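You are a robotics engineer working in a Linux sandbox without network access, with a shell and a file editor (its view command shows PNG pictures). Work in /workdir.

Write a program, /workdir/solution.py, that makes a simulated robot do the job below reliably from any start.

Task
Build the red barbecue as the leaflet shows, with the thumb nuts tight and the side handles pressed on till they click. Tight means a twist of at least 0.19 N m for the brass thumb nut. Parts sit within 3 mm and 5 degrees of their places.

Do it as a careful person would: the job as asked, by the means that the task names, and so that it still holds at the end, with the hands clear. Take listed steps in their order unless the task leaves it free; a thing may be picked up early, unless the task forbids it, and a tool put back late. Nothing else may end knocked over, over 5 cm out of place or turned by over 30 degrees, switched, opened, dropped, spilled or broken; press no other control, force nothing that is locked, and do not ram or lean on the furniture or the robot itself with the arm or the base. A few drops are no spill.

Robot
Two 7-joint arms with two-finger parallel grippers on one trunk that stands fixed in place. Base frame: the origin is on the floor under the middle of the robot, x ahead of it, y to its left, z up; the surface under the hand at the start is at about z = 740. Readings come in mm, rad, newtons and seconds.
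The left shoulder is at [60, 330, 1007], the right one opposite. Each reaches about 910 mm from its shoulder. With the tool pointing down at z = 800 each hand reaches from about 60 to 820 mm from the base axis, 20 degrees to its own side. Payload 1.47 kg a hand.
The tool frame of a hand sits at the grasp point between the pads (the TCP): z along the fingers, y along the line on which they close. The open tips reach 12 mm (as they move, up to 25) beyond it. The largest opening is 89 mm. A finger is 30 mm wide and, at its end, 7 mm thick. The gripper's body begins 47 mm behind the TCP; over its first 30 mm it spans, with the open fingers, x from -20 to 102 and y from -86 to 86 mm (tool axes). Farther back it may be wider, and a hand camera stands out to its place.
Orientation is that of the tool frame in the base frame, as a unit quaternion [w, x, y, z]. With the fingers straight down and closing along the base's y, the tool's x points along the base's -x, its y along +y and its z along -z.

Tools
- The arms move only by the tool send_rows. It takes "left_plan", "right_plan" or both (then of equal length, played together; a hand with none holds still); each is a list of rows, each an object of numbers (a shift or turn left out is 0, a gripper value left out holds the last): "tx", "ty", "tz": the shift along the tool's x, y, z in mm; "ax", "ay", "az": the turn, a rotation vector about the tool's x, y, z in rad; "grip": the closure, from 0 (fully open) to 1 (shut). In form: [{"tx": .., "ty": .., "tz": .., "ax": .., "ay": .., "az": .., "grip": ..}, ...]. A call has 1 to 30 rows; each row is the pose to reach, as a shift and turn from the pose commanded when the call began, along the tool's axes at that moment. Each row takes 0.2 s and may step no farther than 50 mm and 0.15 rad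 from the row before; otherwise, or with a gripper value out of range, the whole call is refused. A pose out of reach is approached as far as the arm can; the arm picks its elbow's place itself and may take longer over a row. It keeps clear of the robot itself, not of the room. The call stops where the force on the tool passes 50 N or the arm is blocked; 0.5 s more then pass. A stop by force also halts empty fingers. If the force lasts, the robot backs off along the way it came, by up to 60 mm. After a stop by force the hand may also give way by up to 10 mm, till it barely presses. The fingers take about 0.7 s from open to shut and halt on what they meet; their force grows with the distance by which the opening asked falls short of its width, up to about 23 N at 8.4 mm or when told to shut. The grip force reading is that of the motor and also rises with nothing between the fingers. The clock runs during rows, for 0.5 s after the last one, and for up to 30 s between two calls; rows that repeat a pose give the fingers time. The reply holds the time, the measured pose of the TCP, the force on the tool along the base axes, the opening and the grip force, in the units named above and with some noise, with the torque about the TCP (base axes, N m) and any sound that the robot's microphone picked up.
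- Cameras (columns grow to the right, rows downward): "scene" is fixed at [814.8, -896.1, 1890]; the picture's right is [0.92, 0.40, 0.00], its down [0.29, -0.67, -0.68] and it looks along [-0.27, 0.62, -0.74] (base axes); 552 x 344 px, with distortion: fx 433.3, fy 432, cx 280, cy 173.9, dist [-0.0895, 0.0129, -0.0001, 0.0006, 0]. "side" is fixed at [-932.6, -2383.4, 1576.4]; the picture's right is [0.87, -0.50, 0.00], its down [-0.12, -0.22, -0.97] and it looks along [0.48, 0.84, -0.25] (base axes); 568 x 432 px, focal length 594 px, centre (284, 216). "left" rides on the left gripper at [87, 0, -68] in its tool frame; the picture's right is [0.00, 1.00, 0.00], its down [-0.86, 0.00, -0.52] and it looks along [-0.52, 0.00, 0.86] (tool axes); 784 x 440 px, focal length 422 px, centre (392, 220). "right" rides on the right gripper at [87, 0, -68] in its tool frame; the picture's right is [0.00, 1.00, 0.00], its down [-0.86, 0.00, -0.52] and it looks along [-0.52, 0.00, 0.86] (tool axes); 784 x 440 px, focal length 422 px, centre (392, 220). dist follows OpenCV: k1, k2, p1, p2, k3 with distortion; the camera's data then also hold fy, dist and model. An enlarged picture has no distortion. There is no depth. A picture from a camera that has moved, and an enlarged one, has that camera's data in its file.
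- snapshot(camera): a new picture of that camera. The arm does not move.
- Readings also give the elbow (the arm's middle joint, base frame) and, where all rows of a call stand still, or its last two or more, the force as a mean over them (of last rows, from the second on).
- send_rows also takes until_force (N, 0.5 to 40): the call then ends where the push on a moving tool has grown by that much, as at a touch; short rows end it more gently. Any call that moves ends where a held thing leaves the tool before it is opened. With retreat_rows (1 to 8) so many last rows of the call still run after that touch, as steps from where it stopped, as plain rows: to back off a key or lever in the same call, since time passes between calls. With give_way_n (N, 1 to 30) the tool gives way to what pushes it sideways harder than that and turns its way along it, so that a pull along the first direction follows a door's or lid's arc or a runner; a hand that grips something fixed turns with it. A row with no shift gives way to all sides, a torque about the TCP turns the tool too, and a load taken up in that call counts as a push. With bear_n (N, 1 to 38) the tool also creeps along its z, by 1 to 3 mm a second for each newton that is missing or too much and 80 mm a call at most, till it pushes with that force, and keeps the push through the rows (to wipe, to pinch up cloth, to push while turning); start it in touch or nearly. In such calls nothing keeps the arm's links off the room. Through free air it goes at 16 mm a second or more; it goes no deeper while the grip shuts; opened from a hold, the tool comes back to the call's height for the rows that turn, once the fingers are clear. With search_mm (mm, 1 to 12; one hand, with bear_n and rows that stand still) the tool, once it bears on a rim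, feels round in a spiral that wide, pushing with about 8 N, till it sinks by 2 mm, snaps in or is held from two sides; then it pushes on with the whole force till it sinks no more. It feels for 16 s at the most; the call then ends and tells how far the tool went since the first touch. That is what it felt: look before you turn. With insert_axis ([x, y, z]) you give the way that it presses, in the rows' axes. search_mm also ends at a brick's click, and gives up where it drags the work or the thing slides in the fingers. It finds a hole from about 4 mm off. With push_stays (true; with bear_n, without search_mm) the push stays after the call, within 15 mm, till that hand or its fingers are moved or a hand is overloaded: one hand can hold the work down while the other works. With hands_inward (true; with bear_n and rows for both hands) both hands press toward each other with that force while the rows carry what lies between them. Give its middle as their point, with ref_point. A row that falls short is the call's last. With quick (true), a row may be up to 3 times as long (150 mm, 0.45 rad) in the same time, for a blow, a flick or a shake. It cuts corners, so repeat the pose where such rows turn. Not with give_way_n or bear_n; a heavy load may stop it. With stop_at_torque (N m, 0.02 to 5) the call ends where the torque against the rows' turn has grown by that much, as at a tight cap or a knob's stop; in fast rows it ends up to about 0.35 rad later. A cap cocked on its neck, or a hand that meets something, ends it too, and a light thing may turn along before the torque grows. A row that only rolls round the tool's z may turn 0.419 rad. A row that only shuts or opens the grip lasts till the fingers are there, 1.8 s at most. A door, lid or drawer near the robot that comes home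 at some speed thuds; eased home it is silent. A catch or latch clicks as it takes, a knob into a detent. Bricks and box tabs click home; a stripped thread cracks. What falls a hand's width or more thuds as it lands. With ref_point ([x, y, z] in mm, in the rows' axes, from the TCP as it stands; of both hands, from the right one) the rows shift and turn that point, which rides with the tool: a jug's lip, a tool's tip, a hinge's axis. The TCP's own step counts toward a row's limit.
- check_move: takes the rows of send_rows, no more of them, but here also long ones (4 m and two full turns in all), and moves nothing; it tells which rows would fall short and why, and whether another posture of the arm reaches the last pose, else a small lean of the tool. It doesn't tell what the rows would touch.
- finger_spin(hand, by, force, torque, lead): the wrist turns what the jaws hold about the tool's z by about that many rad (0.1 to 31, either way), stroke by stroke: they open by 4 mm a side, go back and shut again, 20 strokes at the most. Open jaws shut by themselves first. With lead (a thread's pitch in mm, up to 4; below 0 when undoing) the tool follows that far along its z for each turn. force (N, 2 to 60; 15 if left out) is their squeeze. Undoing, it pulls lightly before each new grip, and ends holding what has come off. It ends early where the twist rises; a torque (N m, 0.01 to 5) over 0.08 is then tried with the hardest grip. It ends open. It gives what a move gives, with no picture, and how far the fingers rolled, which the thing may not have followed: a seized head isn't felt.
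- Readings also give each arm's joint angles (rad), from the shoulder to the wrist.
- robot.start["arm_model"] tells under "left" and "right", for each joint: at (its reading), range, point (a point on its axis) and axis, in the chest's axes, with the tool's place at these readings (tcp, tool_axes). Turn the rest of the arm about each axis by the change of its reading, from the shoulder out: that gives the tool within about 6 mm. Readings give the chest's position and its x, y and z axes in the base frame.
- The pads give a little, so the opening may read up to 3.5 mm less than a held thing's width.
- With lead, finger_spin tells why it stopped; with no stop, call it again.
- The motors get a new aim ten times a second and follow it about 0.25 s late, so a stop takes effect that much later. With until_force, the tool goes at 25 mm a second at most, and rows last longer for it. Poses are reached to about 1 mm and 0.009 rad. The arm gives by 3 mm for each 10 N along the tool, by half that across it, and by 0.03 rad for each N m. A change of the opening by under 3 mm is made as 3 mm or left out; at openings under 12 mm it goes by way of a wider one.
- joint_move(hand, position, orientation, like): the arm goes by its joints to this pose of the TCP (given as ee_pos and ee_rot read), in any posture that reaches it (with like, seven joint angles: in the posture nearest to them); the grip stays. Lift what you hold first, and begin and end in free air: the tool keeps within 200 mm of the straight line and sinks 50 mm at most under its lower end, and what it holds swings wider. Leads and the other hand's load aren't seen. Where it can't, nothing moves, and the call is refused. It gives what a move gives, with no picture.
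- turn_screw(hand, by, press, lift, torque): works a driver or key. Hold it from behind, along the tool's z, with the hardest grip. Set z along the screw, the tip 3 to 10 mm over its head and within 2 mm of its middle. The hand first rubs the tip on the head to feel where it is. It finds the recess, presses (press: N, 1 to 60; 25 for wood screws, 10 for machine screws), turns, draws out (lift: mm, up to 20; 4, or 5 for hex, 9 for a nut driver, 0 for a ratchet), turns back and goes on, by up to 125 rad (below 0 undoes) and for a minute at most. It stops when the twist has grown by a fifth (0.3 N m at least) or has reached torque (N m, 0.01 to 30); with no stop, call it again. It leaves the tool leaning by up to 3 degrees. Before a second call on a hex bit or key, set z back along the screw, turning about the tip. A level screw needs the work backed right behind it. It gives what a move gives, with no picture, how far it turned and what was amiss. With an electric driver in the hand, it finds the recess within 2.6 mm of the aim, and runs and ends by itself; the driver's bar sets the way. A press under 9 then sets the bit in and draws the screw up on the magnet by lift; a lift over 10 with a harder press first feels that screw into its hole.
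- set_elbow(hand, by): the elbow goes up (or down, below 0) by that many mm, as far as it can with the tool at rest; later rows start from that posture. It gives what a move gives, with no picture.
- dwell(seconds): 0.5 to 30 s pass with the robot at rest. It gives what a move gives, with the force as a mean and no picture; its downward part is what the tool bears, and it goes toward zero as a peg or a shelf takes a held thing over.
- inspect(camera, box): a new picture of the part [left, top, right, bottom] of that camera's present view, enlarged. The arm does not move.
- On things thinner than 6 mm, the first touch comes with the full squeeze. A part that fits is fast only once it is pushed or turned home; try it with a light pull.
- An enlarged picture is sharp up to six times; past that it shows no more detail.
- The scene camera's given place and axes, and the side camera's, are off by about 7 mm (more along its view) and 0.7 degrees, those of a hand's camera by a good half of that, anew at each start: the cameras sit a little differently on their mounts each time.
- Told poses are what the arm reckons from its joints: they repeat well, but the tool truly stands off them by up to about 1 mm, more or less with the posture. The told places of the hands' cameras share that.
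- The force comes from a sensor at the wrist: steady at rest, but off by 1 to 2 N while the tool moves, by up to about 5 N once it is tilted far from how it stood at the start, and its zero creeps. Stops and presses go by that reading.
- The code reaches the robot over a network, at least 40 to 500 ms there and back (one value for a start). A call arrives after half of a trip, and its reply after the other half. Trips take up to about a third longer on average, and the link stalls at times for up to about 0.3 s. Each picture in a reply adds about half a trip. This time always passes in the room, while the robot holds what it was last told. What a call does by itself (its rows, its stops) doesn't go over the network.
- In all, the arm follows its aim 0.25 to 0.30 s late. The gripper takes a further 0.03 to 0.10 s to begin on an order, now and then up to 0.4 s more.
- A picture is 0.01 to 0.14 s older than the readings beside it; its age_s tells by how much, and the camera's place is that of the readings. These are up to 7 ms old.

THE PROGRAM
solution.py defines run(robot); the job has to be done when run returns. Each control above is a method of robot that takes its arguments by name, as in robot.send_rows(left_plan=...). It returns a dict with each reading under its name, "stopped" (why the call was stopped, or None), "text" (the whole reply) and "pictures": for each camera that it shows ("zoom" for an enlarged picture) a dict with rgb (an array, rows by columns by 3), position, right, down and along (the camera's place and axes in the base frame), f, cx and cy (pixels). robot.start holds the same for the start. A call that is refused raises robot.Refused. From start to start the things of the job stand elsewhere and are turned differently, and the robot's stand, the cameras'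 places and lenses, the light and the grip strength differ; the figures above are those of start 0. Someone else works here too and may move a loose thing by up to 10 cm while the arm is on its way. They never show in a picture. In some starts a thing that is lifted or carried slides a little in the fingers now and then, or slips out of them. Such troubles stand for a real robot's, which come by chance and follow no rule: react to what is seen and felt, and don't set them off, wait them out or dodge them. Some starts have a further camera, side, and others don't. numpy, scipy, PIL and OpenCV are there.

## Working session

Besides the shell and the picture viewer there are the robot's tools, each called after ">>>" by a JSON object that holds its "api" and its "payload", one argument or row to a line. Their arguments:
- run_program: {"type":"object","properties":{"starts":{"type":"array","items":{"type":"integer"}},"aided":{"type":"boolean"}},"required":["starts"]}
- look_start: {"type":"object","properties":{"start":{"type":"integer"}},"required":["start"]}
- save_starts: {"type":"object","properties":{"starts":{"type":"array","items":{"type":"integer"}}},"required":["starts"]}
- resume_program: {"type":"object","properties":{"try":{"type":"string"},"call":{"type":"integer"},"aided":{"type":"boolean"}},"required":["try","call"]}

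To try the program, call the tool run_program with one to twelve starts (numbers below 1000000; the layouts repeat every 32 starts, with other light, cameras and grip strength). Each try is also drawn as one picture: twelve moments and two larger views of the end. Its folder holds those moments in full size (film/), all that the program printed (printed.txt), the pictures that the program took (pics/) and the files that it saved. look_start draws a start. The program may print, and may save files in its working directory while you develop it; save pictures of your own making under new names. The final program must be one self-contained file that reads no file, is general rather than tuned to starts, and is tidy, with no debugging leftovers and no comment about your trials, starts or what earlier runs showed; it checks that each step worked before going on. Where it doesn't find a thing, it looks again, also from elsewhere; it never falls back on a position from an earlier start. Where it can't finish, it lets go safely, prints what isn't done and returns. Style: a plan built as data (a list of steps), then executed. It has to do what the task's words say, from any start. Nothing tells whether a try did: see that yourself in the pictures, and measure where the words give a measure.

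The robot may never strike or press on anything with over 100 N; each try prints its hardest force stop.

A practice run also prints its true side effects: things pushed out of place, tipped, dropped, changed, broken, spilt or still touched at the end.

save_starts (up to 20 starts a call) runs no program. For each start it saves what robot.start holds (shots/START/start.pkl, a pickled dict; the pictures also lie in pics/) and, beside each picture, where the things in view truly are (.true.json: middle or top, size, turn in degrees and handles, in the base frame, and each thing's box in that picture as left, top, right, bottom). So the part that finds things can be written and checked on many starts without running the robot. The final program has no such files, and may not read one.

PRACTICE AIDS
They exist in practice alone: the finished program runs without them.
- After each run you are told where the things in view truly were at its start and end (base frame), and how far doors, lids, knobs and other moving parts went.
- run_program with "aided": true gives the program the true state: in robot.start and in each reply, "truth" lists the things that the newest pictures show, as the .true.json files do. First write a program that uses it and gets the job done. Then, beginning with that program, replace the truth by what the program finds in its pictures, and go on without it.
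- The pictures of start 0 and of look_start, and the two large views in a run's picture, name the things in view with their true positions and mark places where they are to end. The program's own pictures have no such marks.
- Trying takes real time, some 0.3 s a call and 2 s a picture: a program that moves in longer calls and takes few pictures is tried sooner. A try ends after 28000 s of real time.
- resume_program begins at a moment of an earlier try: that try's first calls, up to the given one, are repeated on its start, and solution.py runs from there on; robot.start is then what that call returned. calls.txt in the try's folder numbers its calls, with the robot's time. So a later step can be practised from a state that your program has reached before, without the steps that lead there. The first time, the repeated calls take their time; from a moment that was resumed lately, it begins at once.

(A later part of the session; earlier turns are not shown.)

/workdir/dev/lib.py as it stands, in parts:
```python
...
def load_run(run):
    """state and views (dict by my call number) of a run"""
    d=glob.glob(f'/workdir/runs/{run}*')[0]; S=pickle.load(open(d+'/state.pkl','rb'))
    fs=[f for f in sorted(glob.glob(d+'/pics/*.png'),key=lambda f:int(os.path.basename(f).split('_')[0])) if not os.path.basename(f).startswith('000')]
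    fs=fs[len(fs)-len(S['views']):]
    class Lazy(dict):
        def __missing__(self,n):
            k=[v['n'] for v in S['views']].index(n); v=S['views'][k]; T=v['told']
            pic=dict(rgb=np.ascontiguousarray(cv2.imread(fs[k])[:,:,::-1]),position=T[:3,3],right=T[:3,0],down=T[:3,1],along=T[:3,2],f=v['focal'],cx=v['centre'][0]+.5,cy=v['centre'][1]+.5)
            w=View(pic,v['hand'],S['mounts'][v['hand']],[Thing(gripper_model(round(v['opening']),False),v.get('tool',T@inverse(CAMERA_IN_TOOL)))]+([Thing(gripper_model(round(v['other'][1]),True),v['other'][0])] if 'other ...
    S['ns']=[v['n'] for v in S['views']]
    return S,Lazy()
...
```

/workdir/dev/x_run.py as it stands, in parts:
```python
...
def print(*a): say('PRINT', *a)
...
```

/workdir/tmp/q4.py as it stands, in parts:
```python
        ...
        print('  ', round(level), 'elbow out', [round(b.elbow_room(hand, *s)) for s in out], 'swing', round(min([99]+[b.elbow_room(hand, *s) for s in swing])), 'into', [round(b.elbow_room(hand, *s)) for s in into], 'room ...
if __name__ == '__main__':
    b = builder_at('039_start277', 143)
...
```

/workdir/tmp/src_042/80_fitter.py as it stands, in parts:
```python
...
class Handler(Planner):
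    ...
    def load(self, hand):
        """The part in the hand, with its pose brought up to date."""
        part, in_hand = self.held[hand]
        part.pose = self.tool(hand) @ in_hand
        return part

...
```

>>> {"api": "run_program", "payload": {
  "starts": [288,289,290,291,292,293,294,295,296,297]
}}

```text
start 288: the program ran to its end; ended at 1835 s after 747 calls; force stops 0; side effects: none; picture: runs/042_start288/film.png
truly, at the start (base frame, mm): red firebox middle [494.0, 204.0, 796.0], turned -90.0 degrees; short burner tube middle [327.0, -67.0, 749.0], turned -91.0 degrees; short heat tent middle [527.0, -207.0, 750.0], turned 0.0 degrees; narrow iron grate middle [358.0, 558.0, 746.0], turned -86.0 degrees; short burner tube middle [329.0, -120.0, 749.0], turned -92.0 degrees; short heat tent middle [618.0, -199.0, 750.0], turned 0.0 degrees; narrow iron grate middle [338.0, 717.0, 746.0], turned -86.0 degrees; short burner tube middle [361.0, -190.0, 749.0], turned 88.0 degrees; short heat tent middle [704.0, -196.0, 750.0], turned -6.0 degrees; narrow iron grate middle [610.0, 660.0, 746.0], turned -3.0 degrees; flame channel middle [278.0, 450.0, 747.0], turned 16.0 degrees; rack post middle [451.0, -258.0, 806.0], turned -91.0 degrees; flame channel middle [285.0, -16.0, 747.0], turned 0.0 degrees; rack post middle [450.0, -308.0, 806.0], turned -91.0 degrees; warming rack middle [293.0, 214.0, 748.0], turned -92.0 degrees; grease cup middle [849.0, -149.0, 761.0], turned -1.0 degrees
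truly, at the end (base frame, mm): red firebox middle [494.0, 204.0, 796.0], turned -90.0 degrees; short burner tube middle [506.0, 330.0, 804.0], turned -90.0 degrees; short heat tent middle [510.0, 330.0, 830.0], turned 90.0 degrees; narrow iron grate middle [509.0, 94.0, 851.0], turned -90.0 degrees; short burner tube middle [506.0, 212.0, 804.0], turned -90.0 degrees; short heat tent middle [508.0, 95.0, 830.0], turned -90.0 degrees; narrow iron grate middle [509.0, 212.0, 851.0], turned -91.0 degrees; short burner tube middle [505.0, 95.0, 804.0], turned -90.0 degrees; short heat tent middle [508.0, 213.0, 830.0], turned -90.0 degrees; narrow iron grate middle [510.0, 330.0, 851.0], turned -90.0 degrees; flame channel middle [522.0, 271.0, 805.0], turned -90.0 degrees; rack post middle [622.0, 404.0, 876.0], turned -30.0 degrees; flame channel middle [520.0, 153.0, 805.0], turned 90.0 degrees; rack post middle [620.0, 20.0, 876.0], turned -69.0 degrees; warming rack middle [621.0, 212.0, 931.0], turned -90.0 degrees; grease cup middle [406.0, 2.0, 807.0], turned 75.0 degrees
Trying again, because the thumb nut isn't where it should be.
The barbecue is built.

start 289: the program ran to its end; ended at 1802 s after 752 calls; force stops 0; side effects: none; picture: runs/042_start289/film.png
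truly, at the start (base frame, mm): red firebox middle [591.0, -23.0, 796.0], turned -87.0 degrees; short burner tube middle [368.0, -307.0, 749.0], turned -81.0 degrees; short heat tent middle [588.0, -492.0, 750.0], turned -3.0 degrees; narrow iron grate middle [386.0, 309.0, 746.0], turned -94.0 degrees; short burner tube middle [379.0, -375.0, 749.0], turned -85.0 degrees; short heat tent middle [681.0, -478.0, 750.0], turned -3.0 degrees; narrow iron grate middle [424.0, 467.0, 746.0], turned -90.0 degrees; short burner tube middle [365.0, -451.0, 749.0], turned -82.0 degrees; short heat tent middle [844.0, -482.0, 750.0], turned -47.0 degrees; narrow iron grate middle [635.0, 363.0, 746.0], turned -4.0 degrees; flame channel middle [339.0, 200.0, 747.0], turned 2.0 degrees; rack post middle [494.0, -523.0, 806.0], turned -88.0 degrees; flame channel middle [393.0, -104.0, 747.0], turned -110.0 degrees; rack post middle [496.0, -573.0, 806.0], turned -88.0 degrees; warming rack middle [302.0, -40.0, 748.0], turned -90.0 degrees; grease cup middle [754.0, -315.0, 761.0], turned 99.0 degrees
truly, at the end (base frame, mm): red firebox middle [591.0, -23.0, 796.0], turned -87.0 degrees; short burner tube middle [597.0, 105.0, 804.0], turned -87.0 degrees; short heat tent middle [607.0, -13.0, 830.0], turned 93.0 degrees; narrow iron grate middle [611.0, -131.0, 851.0], turned 93.0 degrees; short burner tube middle [603.0, -13.0, 804.0], turned -87.0 degrees; short heat tent middle [600.0, 105.0, 830.0], turned 93.0 degrees; narrow iron grate middle [606.0, -13.0, 851.0], turned -87.0 degrees; short burner tube middle [608.0, -131.0, 804.0], turned -87.0 degrees; short heat tent middle [612.0, -131.0, 830.0], turned -87.0 degrees; narrow iron grate middle [601.0,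 104.0, 851.0], turned -87.0 degrees; flame channel middle [615.0, 46.0, 805.0], turned 93.0 degrees; rack post middle [708.0, 184.0, 876.0], turned 93.0 degrees; flame channel middle [621.0, -71.0, 805.0], turned 93.0 degrees; rack post middle [727.0, -199.0, 876.0], turned -61.0 degrees; warming rack middle [718.0, -7.0, 931.0], turned 93.0 degrees; grease cup middle [514.0, -229.0, 807.0], turned -168.0 degrees
Trying again, because the right arm was stopped on its way: stopped in row 3 (right hand): the held thing left the tool; the commanded pose is now the measured one.
The barbecue is built.

start 290: the program ran to its end; ended at 1774 s after 751 calls; force stops 0; side effects: none; picture: runs/042_start290/film.png
truly, at the start (base frame, mm): red firebox middle [502.0, 134.0, 796.0], turned -93.0 degrees; short burner tube middle [510.0, -145.0, 749.0], turned 87.0 degrees; short heat tent middle [537.0, -311.0, 750.0], turned 3.0 degrees; narrow iron grate middle [359.0, 466.0, 746.0], turned -89.0 degrees; short burner tube middle [377.0, -216.0, 749.0], turned -79.0 degrees; short heat tent middle [671.0, -309.0, 750.0], turned -180.0 degrees; narrow iron grate middle [343.0, 632.0, 746.0], turned -91.0 degrees; short burner tube middle [340.0, -286.0, 749.0], turned -89.0 degrees; short heat tent middle [870.0, -280.0, 750.0], turned 11.0 degrees; narrow iron grate middle [590.0, 560.0, 746.0], turned -4.0 degrees; flame channel middle [277.0, 359.0, 747.0], turned -5.0 degrees; rack post middle [450.0, -346.0, 806.0], turned -91.0 degrees; flame channel middle [229.0, -140.0, 747.0], turned 123.0 degrees; rack post middle [449.0, -396.0, 806.0], turned -91.0 degrees; warming rack middle [274.0, 129.0, 748.0], turned -92.0 degrees;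 grease cup middle [692.0, -154.0, 761.0], turned -93.0 degrees
truly, at the end (base frame, mm): red firebox middle [502.0, 134.0, 796.0], turned -93.0 degrees; short burner tube middle [508.0, 25.0, 804.0], turned -93.0 degrees; short heat tent middle [518.0, 141.0, 830.0], turned 87.0 degrees; narrow iron grate middle [512.0, 24.0, 851.0], turned -92.0 degrees; short burner tube middle [519.0, 261.0, 804.0], turned -93.0 degrees; short heat tent middle [523.0, 260.0, 830.0], turned 87.0 degrees; narrow iron grate middle [518.0, 142.0, 851.0], turned 87.0 degrees; short burner tube middle [514.0, 142.0, 804.0], turned -93.0 degrees; short heat tent middle [512.0, 24.0, 830.0], turned 87.0 degrees; narrow iron grate middle [523.0, 260.0, 851.0], turned -93.0 degrees; flame channel middle [533.0, 200.0, 805.0], turned 87.0 degrees; rack post middle [638.0, 329.0, 876.0], turned -18.0 degrees; flame channel middle [527.0, 82.0, 805.0], turned 87.0 degrees; rack post middle [620.0, -55.0, 876.0], turned -62.0 degrees; warming rack middle [629.0, 137.0, 931.0], turned -93.0 degrees; grease cup middle [407.0, -65.0, 807.0], turned -5.0 degrees
The barbecue is built.

start 291: the program ran to its end; ended at 2181 s after 858 calls; force stops 0; side effects: none; picture: runs/042_start291/film.png
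truly, at the start (base frame, mm): red firebox middle [551.0, 83.0, 796.0], turned -88.0 degrees; short burner tube middle [409.0, -212.0, 749.0], turned -92.0 degrees; short heat tent middle [579.0, -361.0, 750.0], turned 1.0 degrees; narrow iron grate middle [396.0, 410.0, 746.0], turned -94.0 degrees; short burner tube middle [397.0, -268.0, 749.0], turned -87.0 degrees; short heat tent middle [655.0, -329.0, 750.0], turned 178.0 degrees; narrow iron grate middle [397.0, 583.0, 746.0], turned -93.0 degrees; short burner tube middle [426.0, -325.0, 749.0], turned -86.0 degrees; short heat tent middle [826.0, -396.0, 750.0], turned -84.0 degrees; narrow iron grate middle [599.0, 516.0, 746.0], turned 1.0 degrees; flame channel middle [300.0, 315.0, 747.0], turned 7.0 degrees; rack post middle [500.0, -398.0, 806.0], turned -88.0 degrees; flame channel middle [313.0, -167.0, 747.0], turned -1.0 degrees; rack post middle [502.0, -448.0, 806.0], turned -88.0 degrees; warming rack middle [289.0, 76.0, 748.0], turned -89.0 degrees; grease cup middle [764.0, -188.0, 761.0], turned 50.0 degrees
truly, at the end (base frame, mm): red firebox middle [551.0, 83.0, 796.0], turned -88.0 degrees; short burner tube middle [558.0, 210.0, 804.0], turned -88.0 degrees; short heat tent middle [565.0, 92.0, 830.0], turned 92.0 degrees; narrow iron grate middle [569.0, -26.0, 851.0], turned -88.0 degrees; short burner tube middle [566.0, -26.0, 804.0], turned -88.0 degrees; short heat tent middle [561.0, 211.0, 830.0], turned -88.0 degrees; narrow iron grate middle [562.0, 210.0, 851.0], turned -88.0 degrees; short burner tube middle [562.0, 92.0, 804.0], turned -88.0 degrees; short heat tent middle [569.0, -25.0, 830.0], turned 92.0 degrees; narrow iron grate middle [565.0, 91.0, 851.0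], turned -88.0 degrees; flame channel middle [576.0, 152.0, 805.0], turned 92.0 degrees; rack post middle [670.0, 288.0, 876.0], turned -27.0 degrees; flame channel middle [580.0, 34.0, 805.0], turned 92.0 degrees; rack post middle [684.0, -96.0, 876.0], turned 0.0 degrees; warming rack middle [677.0, 96.0, 931.0], turned 92.0 degrees; grease cup middle [471.0, -123.0, 807.0], turned -163.0 degrees
Trying again, because the right arm was stopped on its way: stopped in row 1 (right hand): the held thing left the tool; the commanded pose is now the measured one.
Trying again, because the right arm was stopped on its way: stopped in row 4 (right hand): the held thing left the tool; the commanded pose is now the measured one.
Trying again, because the side handle doesn't come up.
Trying again, because the right arm was stopped on its way: stopped in row 3 (right hand): the held thing left the tool; the commanded pose is now the measured one.
The barbecue is built.

start 292: the program ran to its end; ended at 2025 s after 778 calls; force stops 0; side effects: none; picture: runs/042_start292/film.png
truly, at the start (base frame, mm): red firebox middle [554.0, 65.0, 796.0], turned -90.0 degrees; short burner tube middle [419.0, -212.0, 749.0], turned -95.0 degrees; short heat tent middle [579.0, -345.0, 750.0], turned -1.0 degrees; narrow iron grate middle [428.0, 378.0, 746.0], turned -90.0 degrees; short burner tube middle [391.0, -266.0, 749.0], turned -92.0 degrees; short heat tent middle [689.0, -369.0, 750.0], turned 12.0 degrees; narrow iron grate middle [397.0, 530.0, 746.0], turned -80.0 degrees; short burner tube middle [410.0, -326.0, 749.0], turned -98.0 degrees; short heat tent middle [863.0, -361.0, 750.0], turned -175.0 degrees; narrow iron grate middle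 [644.0, 470.0, 746.0], turned 3.0 degrees; flame channel middle [373.0, 201.0, 747.0], turned -90.0 degrees; rack post middle [491.0, -404.0, 806.0], turned -87.0 degrees; flame channel middle [279.0, -168.0, 747.0], turned 86.0 degrees; rack post middle [494.0, -454.0, 806.0], turned -87.0 degrees; warming rack middle [310.0, 104.0, 748.0], turned -89.0 degrees; grease cup middle [760.0, -189.0, 761.0], turned -85.0 degrees
truly, at the end (base frame, mm): red firebox middle [554.0, 65.0, 796.0], turned -90.0 degrees; short burner tube middle [566.0, 192.0, 804.0], turned -90.0 degrees; short heat tent middle [569.0, 192.0, 830.0], turned 90.0 degrees; narrow iron grate middle [568.0, -44.0, 851.0], turned -90.0 degrees; short burner tube middle [565.0, 74.0, 804.0], turned -90.0 degrees; short heat tent middle [570.0, 74.0, 830.0], turned 90.0 degrees; narrow iron grate middle [569.0, 74.0, 851.0], turned -90.0 degrees; short burner tube middle [566.0, -45.0, 804.0], turned -90.0 degrees; short heat tent middle [569.0, -45.0, 830.0], turned -90.0 degrees; narrow iron grate middle [569.0, 192.0, 851.0], turned -90.0 degrees; flame channel middle [582.0, 14.0, 805.0], turned -90.0 degrees; rack post middle [681.0, 266.0, 876.0], turned 103.0 degrees; flame channel middle [581.0, 132.0, 805.0], turned 90.0 degrees; rack post middle [681.0, -118.0, 876.0], turned -75.0 degrees; warming rack middle [681.0, 74.0, 931.0], turned -90.0 degrees; grease cup middle [468.0, -138.0, 807.0], turned -56.0 degrees
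Trying again, because the warming rack doesn't come up.
The barbecue is built.

start 293: the program ran to its end; ended at 1949 s after 763 calls; force stops 0; side effects: none; picture: runs/042_start293/film.png
truly, at the start (base frame, mm): red firebox middle [516.0, 12.0, 796.0], turned -93.0 degrees; short burner tube middle [343.0, -263.0, 749.0], turned -89.0 degrees; short heat tent middle [526.0, -437.0, 750.0], turned -173.0 degrees; narrow iron grate middle [370.0, 350.0, 746.0], turned -94.0 degrees; short burner tube middle [358.0, -321.0, 749.0], turned -88.0 degrees; short heat tent middle [616.0, -397.0, 750.0], turned -1.0 degrees; narrow iron grate middle [352.0, 534.0, 746.0], turned -97.0 degrees; short burner tube middle [364.0, -399.0, 749.0], turned -89.0 degrees; short heat tent middle [795.0, -383.0, 750.0], turned 58.0 degrees; narrow iron grate middle [579.0, 419.0, 746.0], turned 0.0 degrees; flame channel middle [281.0, 261.0, 747.0], turned -3.0 degrees; rack post middle [439.0, -457.0, 806.0], turned -90.0 degrees; flame channel middle [277.0, -215.0, 747.0], turned 1.0 degrees; rack post middle [439.0, -507.0, 806.0], turned -90.0 degrees; warming rack middle [293.0, 26.0, 748.0], turned -84.0 degrees; grease cup middle [724.0, -224.0, 761.0], turned -178.0 degrees
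truly, at the end (base frame, mm): red firebox middle [516.0, 12.0, 796.0], turned -93.0 degrees; short burner tube middle [534.0, 139.0, 804.0], turned -93.0 degrees; short heat tent middle [526.0, -97.0, 830.0], turned 87.0 degrees; narrow iron grate middle [527.0, -98.0, 851.0], turned -92.0 degrees; short burner tube middle [527.0, 20.0, 804.0], turned -93.0 degrees; short heat tent middle [532.0, 20.0, 830.0], turned 87.0 degrees; narrow iron grate middle [532.0, 20.0, 851.0], turned -93.0 degrees; short burner tube middle [522.0, -98.0, 804.0], turned -93.0 degrees; short heat tent middle [538.0, 138.0, 830.0], turned 87.0 degrees; narrow iron grate middle [538.0, 138.0, 851.0], turned -93.0 degrees; flame channel middle [547.0, 79.0, 805.0], turned 87.0 degrees; rack post middle [652.0, 207.0, 876.0], turned 100.0 degrees; flame channel middle [541.0, -40.0, 805.0], turned -93.0 degrees; rack post middle [635.0, -177.0, 876.0], turned -47.0 degrees; warming rack middle [643.0, 15.0, 931.0], turned -93.0 degrees; grease cup middle [420.0, -187.0, 807.0], turned -27.0 degrees
Trying again, because the right arm was stopped on its way: stopped (right hand): the held thing left the tool; the commanded pose is now the measured one.
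Trying again, because the heat tent doesn't come up.
The barbecue is built.

start 294: the program ran to its end; ended at 1830 s after 753 calls; force stops 0; side effects: none; picture: runs/042_start294/film.png
truly, at the start (base frame, mm): red firebox middle [554.0, 75.0, 796.0], turned -91.0 degrees; short burner tube middle [328.0, -214.0, 749.0], turned -88.0 degrees; short heat tent middle [540.0, -390.0, 750.0], turned -1.0 degrees; narrow iron grate middle [337.0, 403.0, 746.0], turned -89.0 degrees; short burner tube middle [321.0, -271.0, 749.0], turned -86.0 degrees; short heat tent middle [615.0, -361.0, 750.0], turned 0.0 degrees; narrow iron grate middle [380.0, 538.0, 746.0], turned -90.0 degrees; short burner tube middle [333.0, -328.0, 749.0], turned -90.0 degrees; short heat tent middle [809.0, -413.0, 750.0], turned 140.0 degrees; narrow iron grate middle [592.0, 473.0, 746.0], turned 7.0 degrees; flame channel middle [291.0, 314.0, 747.0], turned -6.0 degrees; rack post middle [448.0, -396.0, 806.0], turned -87.0 degrees; flame channel middle [280.0, -164.0, 747.0], turned -5.0 degrees; rack post middle [451.0, -446.0, 806.0], turned -87.0 degrees; warming rack middle [282.0, 76.0, 748.0], turned -95.0 degrees; grease cup middle [749.0, -167.0, 761.0], turned -73.0 degrees
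truly, at the end (base frame, mm): red firebox middle [554.0, 75.0, 796.0], turned -91.0 degrees; short burner tube middle [567.0, 202.0, 804.0], turned -90.0 degrees; short heat tent middle [569.0, 84.0, 830.0], turned 89.0 degrees; narrow iron grate middle [568.0, -34.0, 851.0], turned -91.0 degrees; short burner tube middle [565.0, -34.0, 804.0], turned -91.0 degrees; short heat tent middle [570.0, 202.0, 830.0], turned -91.0 degrees; narrow iron grate middle [569.0, 84.0, 851.0], turned -91.0 degrees; short burner tube middle [566.0, 84.0, 804.0], turned -91.0 degrees; short heat tent middle [569.0, -34.0, 830.0], turned 89.0 degrees; narrow iron grate middle [570.0, 202.0, 851.0], turned -91.0 degrees; flame channel middle [582.0, 142.0, 805.0], turned -91.0 degrees; rack post middle [683.0, 274.0, 876.0], turned -31.0 degrees; flame channel middle [581.0, 25.0, 805.0], turned 90.0 degrees; rack post middle [679.0, -110.0, 876.0], turned -106.0 degrees; warming rack middle [681.0, 82.0, 931.0], turned 89.0 degrees; grease cup middle [465.0, -126.0, 807.0], turned 1.0 degrees
The barbecue is built.

start 295: the program ran to its end; ended at 1744 s after 700 calls; force stops 0; side effects: none; picture: runs/042_start295/film.png
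truly, at the start (base frame, mm): red firebox middle [553.0, 84.0, 796.0], turned -89.0 degrees; short burner tube middle [361.0, -229.0, 749.0], turned -91.0 degrees; short heat tent middle [527.0, -365.0, 750.0], turned 0.0 degrees; narrow iron grate middle [378.0, 399.0, 746.0], turned -95.0 degrees; short burner tube middle [346.0, -281.0, 749.0], turned -90.0 degrees; short heat tent middle [631.0, -497.0, 750.0], turned 0.0 degrees; narrow iron grate middle [353.0, 579.0, 746.0], turned -86.0 degrees; short burner tube middle [328.0, -331.0, 749.0], turned -89.0 degrees; short heat tent middle [808.0, -302.0, 750.0], turned 173.0 degrees; narrow iron grate middle [586.0, 492.0, 746.0], turned 0.0 degrees; flame channel middle [221.0, 336.0, 747.0], turned 87.0 degrees; rack post middle [433.0, -408.0, 806.0], turned -90.0 degrees; flame channel middle [311.0, -163.0, 747.0], turned 5.0 degrees; rack post middle [433.0, -458.0, 806.0], turned -90.0 degrees; warming rack middle [300.0, 76.0, 748.0], turned -86.0 degrees; grease cup middle [677.0, -270.0, 761.0], turned 145.0 degrees
truly, at the end (base frame, mm): red firebox middle [554.0, 84.0, 796.0], turned -89.0 degrees; short burner tube middle [564.0, 211.0, 804.0], turned -90.0 degrees; short heat tent middle [567.0, 211.0, 830.0], turned -90.0 degrees; narrow iron grate middle [570.0, -26.0, 851.0], turned -89.0 degrees; short burner tube middle [565.0, 93.0, 804.0], turned -89.0 degrees; short heat tent middle [569.0, 93.0, 830.0], turned 91.0 degrees; narrow iron grate middle [568.0, 93.0, 851.0], turned -89.0 degrees; short burner tube middle [566.0, -24.0, 804.0], turned -89.0 degrees; short heat tent middle [570.0, -25.0, 830.0], turned 90.0 degrees; narrow iron grate middle [567.0, 210.0, 851.0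], turned -90.0 degrees; flame channel middle [581.0, 34.0, 805.0], turned 90.0 degrees; rack post middle [678.0, 286.0, 876.0], turned -30.0 degrees; flame channel middle [580.0, 152.0, 805.0], turned -89.0 degrees; rack post middle [682.0, -98.0, 876.0], turned -74.0 degrees; warming rack middle [681.0, 94.0, 931.0], turned 91.0 degrees; grease cup middle [468.0, -120.0, 807.0], turned -140.0 degrees
The barbecue is built.

start 296: the program ran to its end; ended at 7225 s after 2702 calls; force stops 1, the hardest at 50 N; side effects: tg rack on the floor; picture: runs/042_start296/film.png
truly, at the start (base frame, mm): red firebox middle [566.0, -35.0, 796.0], turned -96.0 degrees; short burner tube middle [373.0, -315.0, 749.0], turned -93.0 degrees; short heat tent middle [578.0, -434.0, 750.0], turned -3.0 degrees; narrow iron grate middle [416.0, 313.0, 746.0], turned -94.0 degrees; short burner tube middle [382.0, -380.0, 749.0], turned -93.0 degrees; short heat tent middle [671.0, -432.0, 750.0], turned -5.0 degrees; narrow iron grate middle [379.0, 476.0, 746.0], turned -90.0 degrees; short burner tube middle [369.0, -444.0, 749.0], turned -90.0 degrees; short heat tent middle [836.0, -496.0, 750.0], turned 128.0 degrees; narrow iron grate middle [629.0, 369.0, 746.0], turned 0.0 degrees; flame channel middle [325.0, 213.0, 747.0], turned 2.0 degrees; rack post middle [487.0, -507.0, 806.0], turned -83.0 degrees; flame channel middle [329.0, -264.0, 747.0], turned 0.0 degrees; rack post middle [493.0, -557.0, 806.0], turned -83.0 degrees; warming rack middle [326.0, -17.0, 748.0], turned -91.0 degrees; grease cup middle [854.0, -351.0, 761.0], turned -142.0 degrees
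truly, at the end (base frame, mm): red firebox middle [566.0, -35.0, 796.0], turned -96.0 degrees; short burner tube middle [589.0, 90.0, 804.0], turned -96.0 degrees; short heat tent middle [582.0, -27.0, 830.0], turned 84.0 degrees; narrow iron grate middle [570.0, -145.0, 851.0], turned -96.0 degrees; short burner tube middle [578.0, -27.0, 804.0], turned -96.0 degrees; short heat tent middle [594.0, 90.0, 830.0], turned 84.0 degrees; narrow iron grate middle [583.0, -28.0, 851.0], turned -96.0 degrees; short burner tube middle [567.0, -144.0, 804.0], turned -96.0 degrees; short heat tent middle [570.0, -145.0, 830.0], turned 84.0 degrees; narrow iron grate middle [595.0, 90.0, 851.0], turned -96.0 degrees; flame channel middle [600.0, 30.0, 805.0], turned -96.0 degrees; rack post middle [713.0, 152.0, 876.0], turned -21.0 degrees; flame channel middle [588.0, -87.0, 805.0], turned 84.0 degrees; rack post middle [673.0, -230.0, 876.0], turned -51.0 degrees; warming rack middle [206.0, -8.0, 8.0], turned -93.0 degrees; grease cup middle [459.0, -228.0, 807.0], turned -72.0 degrees
Trying again, because the left hand was stopped: stopped in row 3 (left hand): the force on the tool passed its limit at 50 N (the readings are from after the stop); the commanded pose is now the measured one.
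Trying again, because the warming rack doesn't go into its seat.
Trying again, because the fingers didn't close on the warming rack.
Trying again, because the fingers didn't close on the warming rack.
Trying again, because the fingers didn't close on the warming rack.
Trying again, because no warming rack is to be seen.
Trying again, because no hand can take a warming rack to its place.
Trying again, because no warming rack is to be seen.
Trying again, because no warming rack is to be seen.
Trying again, because no warming rack is to be seen.
Trying again, because no warming rack is to be seen.
Trying again, because no warming rack is to be seen.
Trying again, because no warming rack is to be seen.
Trying again, because no warming rack is to be seen.
Trying again, because no warming rack is to be seen.
Trying again, because no hand can take a warming rack to its place.
Trying again, because no warming rack is to be seen.
Stopping, because the warming rack wasn't fitted in 16 tries.
Not done: warming rack.

start 297: the program ran to its end; ended at 1994 s after 781 calls; force stops 0; side effects: none; picture: runs/042_start297/film.png
truly, at the start (base frame, mm): red firebox middle [578.0, 107.0, 796.0], turned -96.0 degrees; short burner tube middle [499.0, -170.0, 749.0], turned 91.0 degrees; short heat tent middle [579.0, -311.0, 750.0], turned 1.0 degrees; narrow iron grate middle [393.0, 445.0, 746.0], turned -97.0 degrees; short burner tube middle [404.0, -232.0, 749.0], turned -95.0 degrees; short heat tent middle [671.0, -338.0, 750.0], turned 1.0 degrees; narrow iron grate middle [415.0, 628.0, 746.0], turned -94.0 degrees; short burner tube middle [425.0, -292.0, 749.0], turned -87.0 degrees; short heat tent middle [784.0, -350.0, 750.0], turned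 159.0 degrees; narrow iron grate middle [810.0, 513.0, 746.0], turned -103.0 degrees; flame channel middle [376.0, 283.0, 747.0], turned 79.0 degrees; rack post middle [498.0, -366.0, 806.0], turned -93.0 degrees; flame channel middle [375.0, 6.0, 747.0], turned 99.0 degrees; rack post middle [495.0, -416.0, 806.0], turned -93.0 degrees; warming rack middle [309.0, 124.0, 748.0], turned -90.0 degrees; grease cup middle [844.0, -147.0, 761.0], turned 144.0 degrees
truly, at the end (base frame, mm): red firebox middle [578.0, 107.0, 796.0], turned -96.0 degrees; short burner tube middle [577.0, -2.0, 804.0], turned -96.0 degrees; short heat tent middle [605.0, 232.0, 830.0], turned 84.0 degrees; narrow iron grate middle [583.0, -4.0, 851.0], turned -96.0 degrees; short burner tube middle [603.0, 232.0, 804.0], turned -96.0 degrees; short heat tent middle [582.0, -3.0, 830.0], turned -96.0 degrees; narrow iron grate middle [595.0, 115.0, 851.0], turned -96.0 degrees; short burner tube middle [591.0, 115.0, 804.0], turned -96.0 degrees; short heat tent middle [594.0, 115.0, 830.0], turned 84.0 degrees; narrow iron grate middle [606.0, 232.0, 851.0], turned -96.0 degrees; flame channel middle [613.0, 172.0, 805.0], turned 84.0 degrees; rack post middle [725.0, 294.0, 876.0], turned -39.0 degrees; flame channel middle [600.0, 55.0, 805.0], turned 84.0 degrees; rack post middle [686.0, -88.0, 876.0], turned -81.0 degrees; warming rack middle [706.0, 103.0, 931.0], turned 84.0 degrees; grease cup middle [471.0, -86.0, 807.0], turned -148.0 degrees
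Trying again, because the right arm was stopped on its way: stopped in row 4 (right hand): the held thing left the tool; the commanded pose is now the measured one.
Trying again, because the left hand was stopped: stopped in row 3 (left hand): the held thing left the tool; the commanded pose is now the measured one.
The barbecue is built.
```

```bash
cd /workdir && ls runs/042_start296 && head -5 runs/042_start296/calls.txt && grep -n "50 N\|limit" runs/042_start296/calls.txt | head; ls runs/042_start296/pics | head -5;  ls runs/042_start296/pics | wc -l; cat tmp/ends.py
```

```text
calls.txt
film
film.png
pics
printed.txt
solution.py
1 1.5 s send_rows
2 5.5 s joint_move
3 9.1 s joint_move
4 11.1 s joint_move
5 11.3 s snapshot
000_left.json
000_left.png
000_right.json
000_right.png
000_scene.json
1952
"""ends.py RUNPREFIX: the two large end views of each try, as one mosaic"""
import sys, glob, cv2, numpy as np
ds = sorted(glob.glob(f'/workdir/runs/{sys.argv[1]}*'))[slice(*map(int, sys.argv[2:4]))] if len(sys.argv) > 2 else sorted(glob.glob(f'/workdir/runs/{sys.argv[1]}*'))
ims = []
for d in ds:
    f = sorted(glob.glob(d + '/film/*.png'))[-1]; im = cv2.imread(f); h, w = im.shape[:2]
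    im = cv2.resize(im[int(h*.05):int(h*.75), int(w*.35):int(w*.85)], (480, 420), interpolation=cv2.INTER_CUBIC)
    cv2.putText(im, d.split('start')[-1], (5, 20), 0, 0.7, (0, 255, 255), 2); ims.append(im)
while len(ims) % 4: ims.append(0 * ims[0])
cv2.imwrite('/workdir/tmp/a.png', np.vstack([np.hstack(ims[i:i+4]) for i in range(0, len(ims), 4)]))
```

View /workdir/runs/042_start296/film.png

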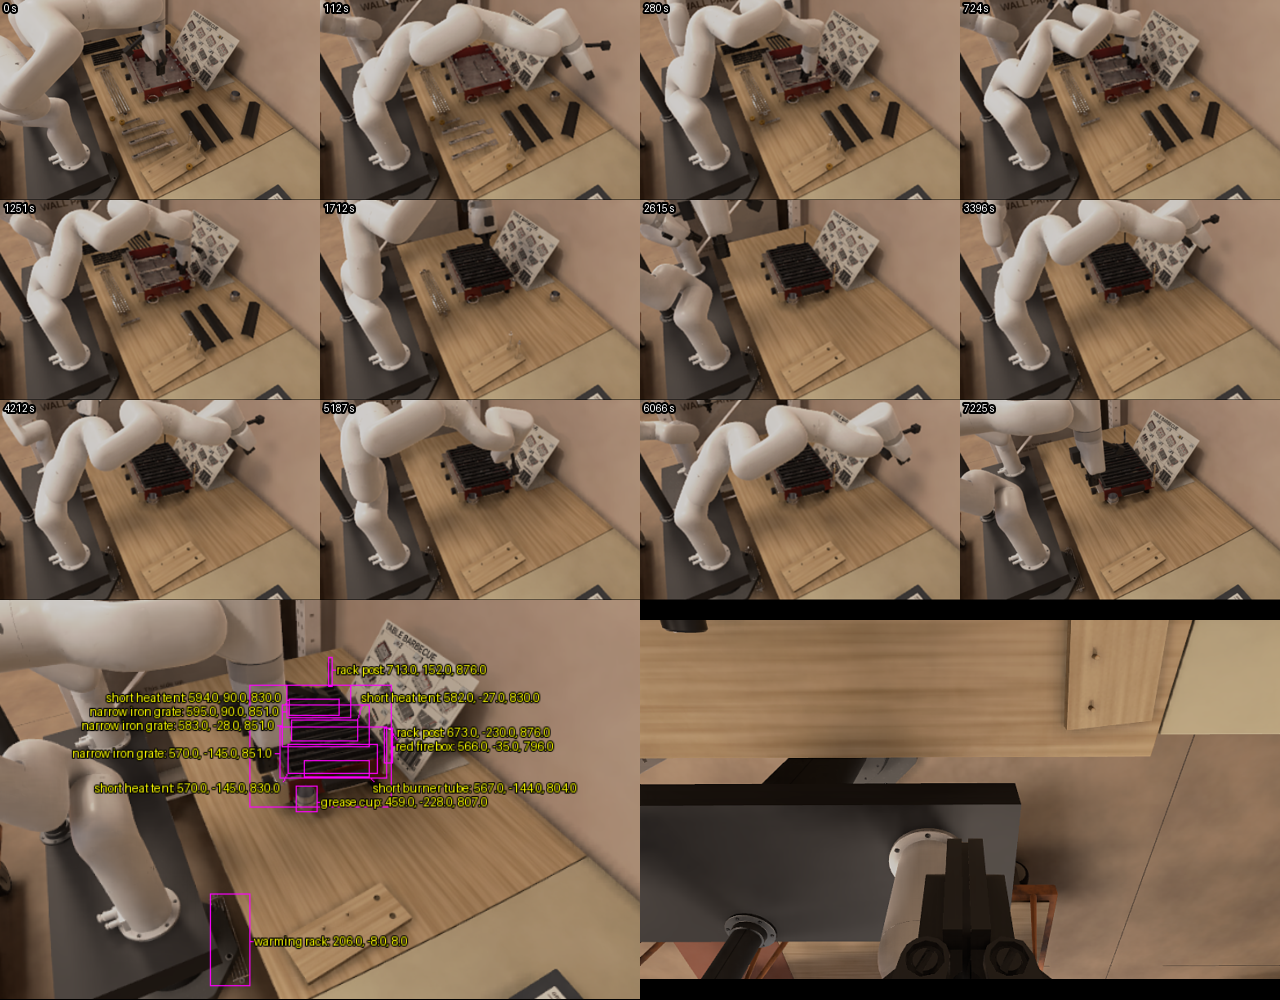

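```bash
cd /workdir && awk '$2>1850 && $2<2400' runs/042_start296/calls.txt | awk '{printf "%s:%s:%s ", $1,$2,substr($4,1,6)}' | fold -w 200; echo; ls runs/042_start296/pics | grep png | sed -n '120,200p' | tr '\n' ' '; cat runs/042_start296/pics/$(ls runs/042_start296/pics | grep json | sed -n 150p)
```

```text
691:1852.0:send_r 692:1854.7:joint_ 693:1856.0:send_r 694:1856.3:snapsh 695:1856.8:inspec 696:1859.7:send_r 697:1861.9:send_r 698:1868.7:send_r 699:1870.7:send_r 700:1871.1:snapsh 701:1871.6:inspec 70
2:1873.7:send_r 703:1876.7:send_r 704:1877.1:snapsh 705:1877.6:inspec 706:1884.0:joint_ 707:1884.3:inspec 708:1885.9:send_r 709:1888.5:joint_ 710:1890.9:joint_ 711:1892.2:send_r 712:1892.5:snapsh 713:
1894.7:send_r 714:1897.0:send_r 715:1899.2:send_r 716:1901.3:send_r 717:1904.6:send_r 718:1907.5:joint_ 719:1910.2:joint_ 720:1911.8:send_r 721:1912.3:snapsh 722:1915.0:joint_ 723:1915.3:inspec 724:19
18.7:send_r 725:1920.4:send_r 726:1926.4:send_r 727:1926.7:snapsh 728:1927.2:inspec 729:1931.0:send_r 730:1932.2:send_r 731:1933.5:send_r 732:1939.2:send_r 733:1939.6:snapsh 734:1940.1:inspec 735:1944
.0:send_r 736:1945.3:send_r 737:1946.5:send_r 738:1952.2:send_r 739:1952.6:snapsh 740:1953.0:inspec 741:1957.1:send_r 742:1958.5:send_r 743:1959.8:send_r 744:1965.4:send_r 745:1965.7:snapsh 746:1966.3
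:inspec 747:1971.0:send_r 748:1973.1:send_r 749:1976.0:joint_ 750:1978.4:send_r 751:1981.2:joint_ 752:1983.7:joint_ 753:1986.1:send_r 754:1990.4:send_r 755:1991.7:send_r 756:1993.7:send_r 757:1995.0:s
end_r 758:1998.7:send_r 759:2000.3:send_r 760:2004.3:joint_ 761:2004.7:snapsh 762:2009.8:joint_ 763:2010.1:snapsh 764:2012.3:send_r 765:2014.5:joint_ 766:2015.8:send_r 767:2018.3:joint_ 768:2021.2:joi
nt_ 769:2021.5:snapsh 770:2027.0:joint_ 771:2027.3:snapsh 772:2031.1:joint_ 773:2031.5:snapsh 774:2037.2:joint_ 775:2037.5:inspec 776:2040.7:joint_ 777:2042.6:joint_ 778:2045.4:send_r 779:2047.2:joint
_ 780:2048.7:send_r 781:2050.4:joint_ 782:2051.8:send_r 783:2054.5:joint_ 784:2056.8:joint_ 785:2058.8:joint_ 786:2061.6:send_r 787:2063.0:send_r 788:2064.6:send_r 789:2066.4:joint_ 790:2068.0:send_r 
791:2069.7:joint_ 792:2071.3:send_r 793:2074.0:joint_ 794:2077.0:joint_ 795:2078.7:joint_ 796:2081.5:send_r 797:2084.0:send_r 798:2093.4:joint_ 799:2094.0:inspec 800:2097.7:joint_ 801:2098.1:inspec 80
2:2101.1:joint_ 803:2101.4:inspec 804:2126.9:send_r 805:2129.1:joint_ 806:2134.4:joint_ 807:2134.8:snapsh 808:2137.0:send_r 809:2139.9:send_r 810:2141.7:send_r 811:2143.3:send_r 812:2147.0:send_r 813:
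2148.4:send_r 814:2151.4:joint_ 815:2151.7:snapsh 816:2155.6:joint_ 817:2155.9:snapsh 818:2157.7:joint_ 819:2158.1:snapsh 820:2161.9:joint_ 821:2162.3:snapsh 822:2166.0:joint_ 823:2166.5:snapsh 824:21
72.6:joint_ 825:2172.9:inspec 826:2176.8:joint_ 827:2179.5:joint_ 828:2179.8:inspec 829:2182.6:joint_ 830:2185.2:joint_ 831:2187.7:send_r 832:2190.5:joint_ 833:2192.7:send_r 834:2194.4:joint_ 835:2195
.9:send_r 836:2198.4:joint_ 837:2200.5:joint_ 838:2202.4:joint_ 839:2205.0:send_r 840:2206.4:send_r 841:2207.9:send_r 842:2209.7:joint_ 843:2211.1:send_r 844:2212.9:joint_ 845:2214.3:send_r 846:2217.5
:joint_ 847:2220.4:joint_ 848:2222.2:joint_ 849:2224.8:send_r 850:2227.0:send_r 851:2230.3:joint_ 852:2230.6:inspec 853:2233.7:joint_ 854:2235.6:joint_ 855:2238.4:send_r 856:2240.4:joint_ 857:2241.8:s
end_r 858:2243.6:joint_ 859:2245.2:send_r 860:2245.5:inspec 861:2248.7:joint_ 862:2249.2:inspec 863:2264.1:send_r 864:2267.0:joint_ 865:2269.2:joint_ 866:2269.6:snapsh 867:2271.9:send_r 868:2275.2:sen
d_r 869:2277.5:send_r 870:2278.8:send_r 871:2282.4:send_r 872:2284.5:send_r 873:2288.8:joint_ 874:2289.0:snapsh 875:2291.7:joint_ 876:2292.0:snapsh 877:2294.0:joint_ 878:2294.3:snapsh 879:2296.4:joint
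_ 880:2296.9:snapsh 881:2299.1:joint_ 882:2299.4:snapsh 883:2304.9:joint_ 884:2305.3:inspec 885:2308.1:joint_ 886:2311.0:joint_ 887:2312.6:joint_ 888:2314.4:send_r 889:2316.2:joint_ 890:2318.4:send_r 
891:2321.8:joint_ 892:2324.0:joint_ 893:2326.5:joint_ 894:2329.1:send_r 895:2331.4:send_r 896:2332.9:send_r 897:2334.8:joint_ 898:2336.2:send_r 899:2338.0:joint_ 900:2339.4:send_r 901:2342.2:joint_ 90
2:2344.5:joint_ 903:2346.5:joint_ 904:2348.8:send_r 905:2350.3:send_r 906:2353.4:joint_ 907:2353.8:inspec 908:2357.3:joint_ 909:2357.6:inspec 910:2359.6:send_r 911:2362.0:joint_ 912:2363.9:joint_ 913:
2366.9:send_r 914:2368.7:joint_ 915:2370.1:send_r 916:2371.9:joint_ 917:2373.3:send_r 918:2376.1:joint_ 919:2378.2:joint_ 920:2380.1:joint_ 921:2382.8:send_r 922:2384.4:send_r 923:2385.8:send_r 924:23
87.6:joint_ 925:2389.1:send_r 926:2390.8:joint_ 927:2392.2:send_r 928:2394.7:joint_ 929:2397.6:joint_ 930:2399.4:joint_ 
1347_zoom.png 1349_zoom.png 1351_zoom.png 1353_zoom.png 1355_zoom.png 1357_zoom.png 1359_zoom.png 1361_zoom.png 1364_zoom.png 1366_left.png 1368_left.png 136_zoom.png 1371_right.png 1373_left.png 1377_left.png 1381_left.png 1383_right.png 1385_right.png 1387_left.png 1389_left.png 1391_zoom.png 1393_zoom.png 1395_zoom.png 1397_zoom.png 1399_zoom.png 1401_zoom.png 1403_zoom.png 1405_zoom.png 1407_zoom.png 1409_left.png 1411_right.png 1413_left.png 1416_right.png 1418_right.png 141_right.png 1423_left.png 1425_right.png 1427_left.png 1431_left.png 1433_right.png 1435_right.png 1437_right.png 1440_left.png 1442_left.png 1444_zoom.png 1446_zoom.png 1448_zoom.png 1450_zoom.png 1452_zoom.png 1454_zoom.png 1456_zoom.png 1458_zoom.png 1460_zoom.png 1463_left.png 1465_right.png 1467_right.png 1469_right.png 1471_zoom.png 1473_zoom.png 1475_zoom.png 1477_zoom.png 1479_zoom.png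 1481_zoom.png 1483_zoom.png 1486_zoom.png 1488_zoom.png 1490_zoom.png 1492_zoom.png 1494_zoom.png 1496_left.png 1498_right.png 149_right.png 1500_left.png 1502_left.png 1504_right.png 1506_left.png 1508_left.png 150_zoom.png 1510_left.png 1512_right.png 1514_left.png {"position": [749.8, -28.0, 1080.5], "right": [0.0031, -1.0, -0.004], "down": [-0.906, -0.0011, -0.4233], "along": [0.4233, 0.0048, -0.906], "f": 421.9, "cx": 392.0, "cy": 220.0, "age_s": 0.024}
```

```bash
cd /workdir && cat > tmp/pics.py <<'E'
"""pics.py RUN n n n ... [w=]: raw pictures of a (clean) run by call number, as a mosaic"""
import sys, glob, cv2, numpy as np
run = glob.glob(f'/workdir/runs/{sys.argv[1]}*')[0]
ns = [a for a in sys.argv[2:] if '=' not in a]; opt = dict(a.split('=') for a in sys.argv[2:] if '=' in a)
w = int(opt.get('w', 640)); cols = int(opt.get('c', 2)); ims = []
for n in ns:
    for f in sorted(glob.glob(f'{run}/pics/{int(n):03d}_*.png'))[:1]:
        im = cv2.imread(f); im = cv2.resize(cv2.rotate(im, cv2.ROTATE_180), (w, w * 440 // 784), interpolation=cv2.INTER_AREA)
        im = np.uint8(255 * (im / 255.) ** float(opt.get('g', 0.7)))
        cv2.putText(im, f.split('/')[-1][:-4], (5, 20), 0, 0.6, (0, 255, 255), 2); ims.append(im)
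while len(ims) % cols: ims.append(0 * ims[0])
cv2.imwrite('/workdir/tmp/a.png', np.vstack([np.hstack(ims[i:i+cols]) for i in range(0, len(ims), cols)]))
E
ls runs/042_start296/pics | grep png | sort -n | awk -F_ '$1>690 && $1<930' | tr '\n' ' '; python3 tmp/pics.py 042_start296 712 721 723 727 728 733 734 746
```

```text
692_zoom.png 695_zoom.png 698_right.png 706_right.png 707_zoom.png 711_right.png 712_zoom.png 715_right.png 716_zoom.png 718_zoom.png 722_right.png 731_right.png 732_zoom.png 737_right.png 738_zoom.png 741_right.png 742_zoom.png 745_zoom.png 748_right.png 755_right.png 756_zoom.png 761_right.png 762_zoom.png 765_right.png 766_zoom.png 768_zoom.png 773_right.png 784_right.png 786_zoom.png 790_right.png 791_zoom.png 796_right.png 797_zoom.png 802_right.png 803_zoom.png 808_right.png 809_zoom.png 826_left.png 828_left.png 834_left.png 836_left.png 838_left.png 840_zoom.png 880_zoom.png 882_zoom.png 884_zoom.png 889_left.png 897_left.png 899_left.png 901_left.png 903_right.png 905_right.png 907_zoom.png 910_zoom.png 
```

```bash
cd /workdir && cat > tmp/pics.py <<'E'
"""pics.py RUN n n n ... [w= c= g=]: raw pictures of a (clean) run by call number, as a mosaic"""
import sys, glob, os, cv2, json, numpy as np
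run = glob.glob(f'/workdir/runs/{sys.argv[1]}*')[0]
calls = [int(l.split()[0]) for l in open(run + '/calls.txt') if l.split()[-1] in ('snapshot', 'inspect')]
files = sorted((f for f in glob.glob(run + '/pics/*.png') if not os.path.basename(f).startswith('000')), key=lambda f: int(os.path.basename(f).split('_')[0]))
FILE = dict(zip(calls, files))
if __name__ == '__main__':
    ns = [a for a in sys.argv[2:] if '=' not in a]; opt = dict(a.split('=') for a in sys.argv[2:] if '=' in a)
    w = int(opt.get('w', 640)); cols = int(opt.get('c', 2)); ims = []
    for n in ns:
        f = FILE[int(n)]
        im = cv2.imread(f); im = cv2.resize(cv2.rotate(im, cv2.ROTATE_180), (w, w * 440 // 784), interpolation=cv2.INTER_AREA)
        im = np.uint8(255 * (im / 255.) ** float(opt.get('g', 0.7)))
        cv2.putText(im, n + ' ' + f.split('_')[-1][:-4], (5, 20), 0, 0.6, (0, 255, 255), 2); ims.append(im); print(n, json.load(open(f[:-3] + 'json'))['position'])
    while len(ims) % cols: ims.append(0 * ims[0])
    cv2.imwrite('/workdir/tmp/a.png', np.vstack([np.hstack(ims[i:i+cols]) for i in range(0, len(ims), cols)]))
    print(len(calls), len(files))
E
python3 tmp/pics.py 042_start296 712 721 723 727 728 733 734 746
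```

```text
712 [327.3, 94.3, 880.0]
721 [683.5, -153.9, 987.4]
723 [499.1, 72.0, 1275.2]
727 [682.7, -150.9, 951.0]
728 [499.0, 72.0, 1275.3]
733 [681.2, -150.7, 951.6]
734 [499.0, 72.0, 1275.3]
746 [499.0, 72.0, 1275.4]
972 972
```

View /workdir/tmp/a.png

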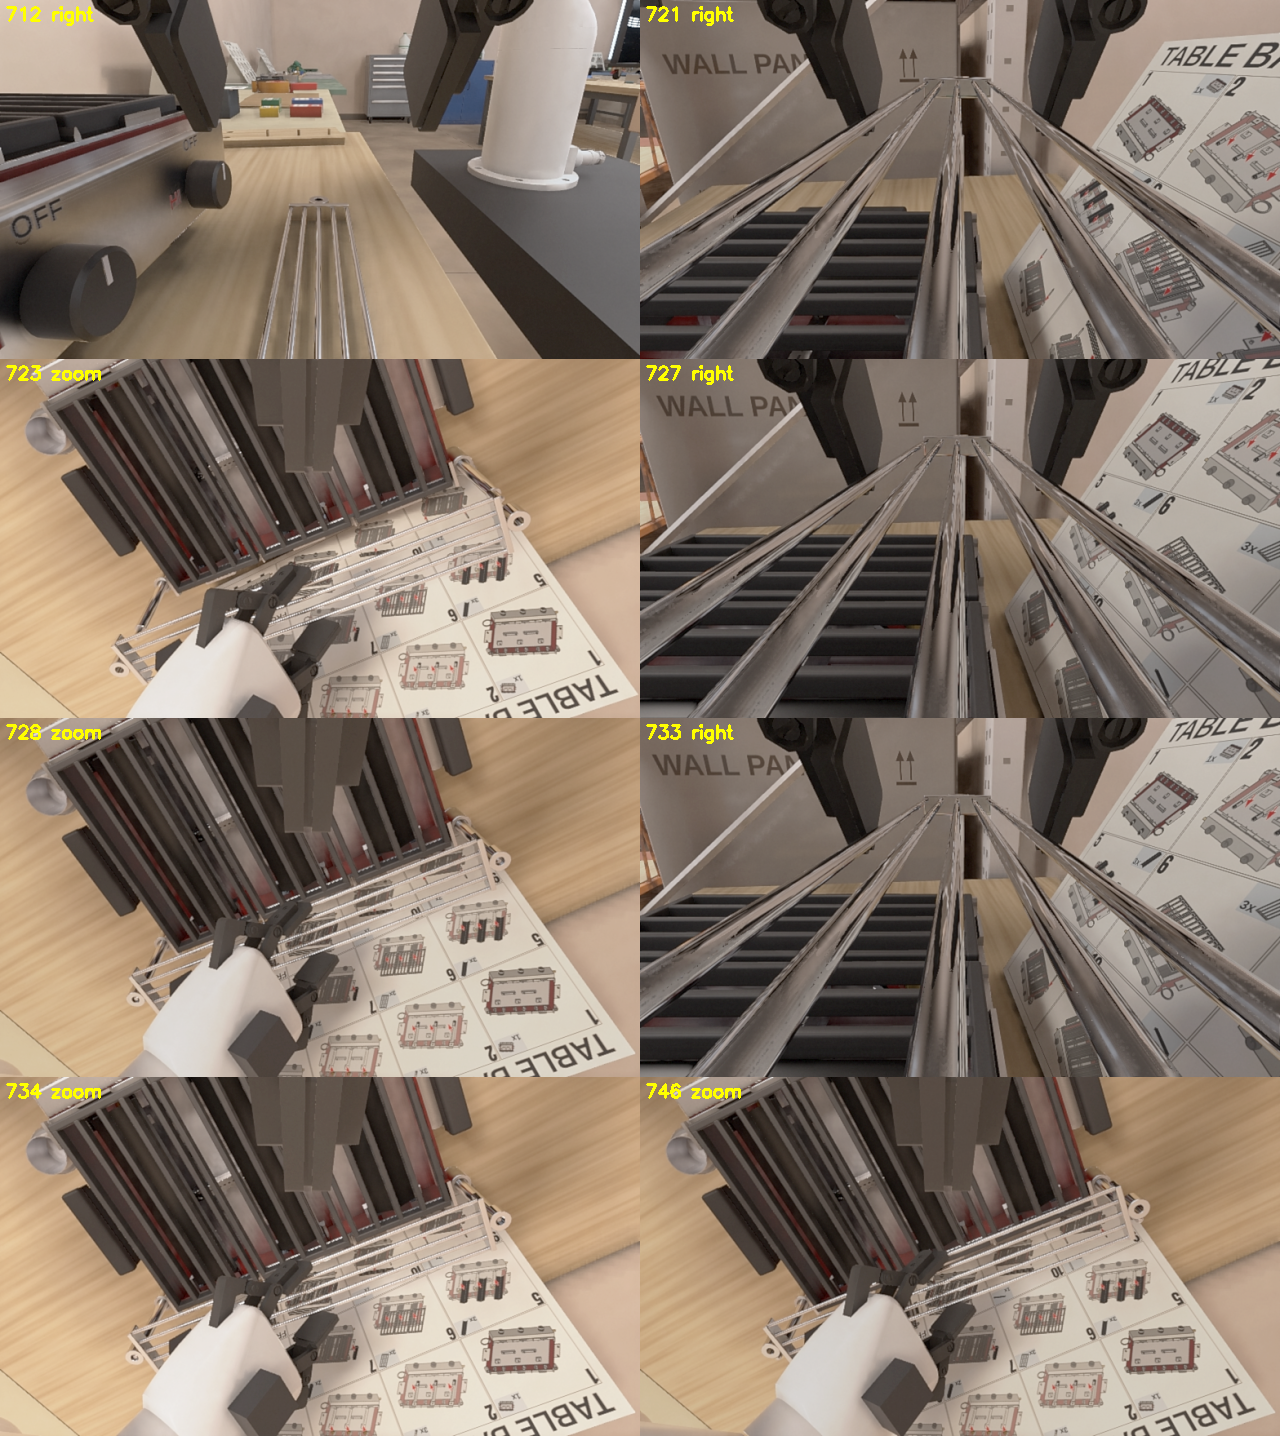

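```bash
cd /workdir && python3 tmp/pics.py 042_start296 769 775 799 801 803 807 819 825 852 860 862 866 w=520 c=3
```

```text
769 [381.7, 233.4, 1131.2]
775 [296.2, -5.9, 1153.3]
799 [319.9, 1.7, 1178.7]
801 [1.6, 2.0, 1024.9]
803 [548.2, 1.7, 1108.6]
807 [326.1, 125.7, 968.6]
819 [380.8, 234.1, 1131.6]
825 [275.2, -9.2, 1153.4]
852 [298.0, 0.1, 1162.4]
860 [-17.9, -4.2, 1010.8]
862 [525.5, -0.0, 1091.4]
866 [333.8, -62.1, 969.4]
972 972
```

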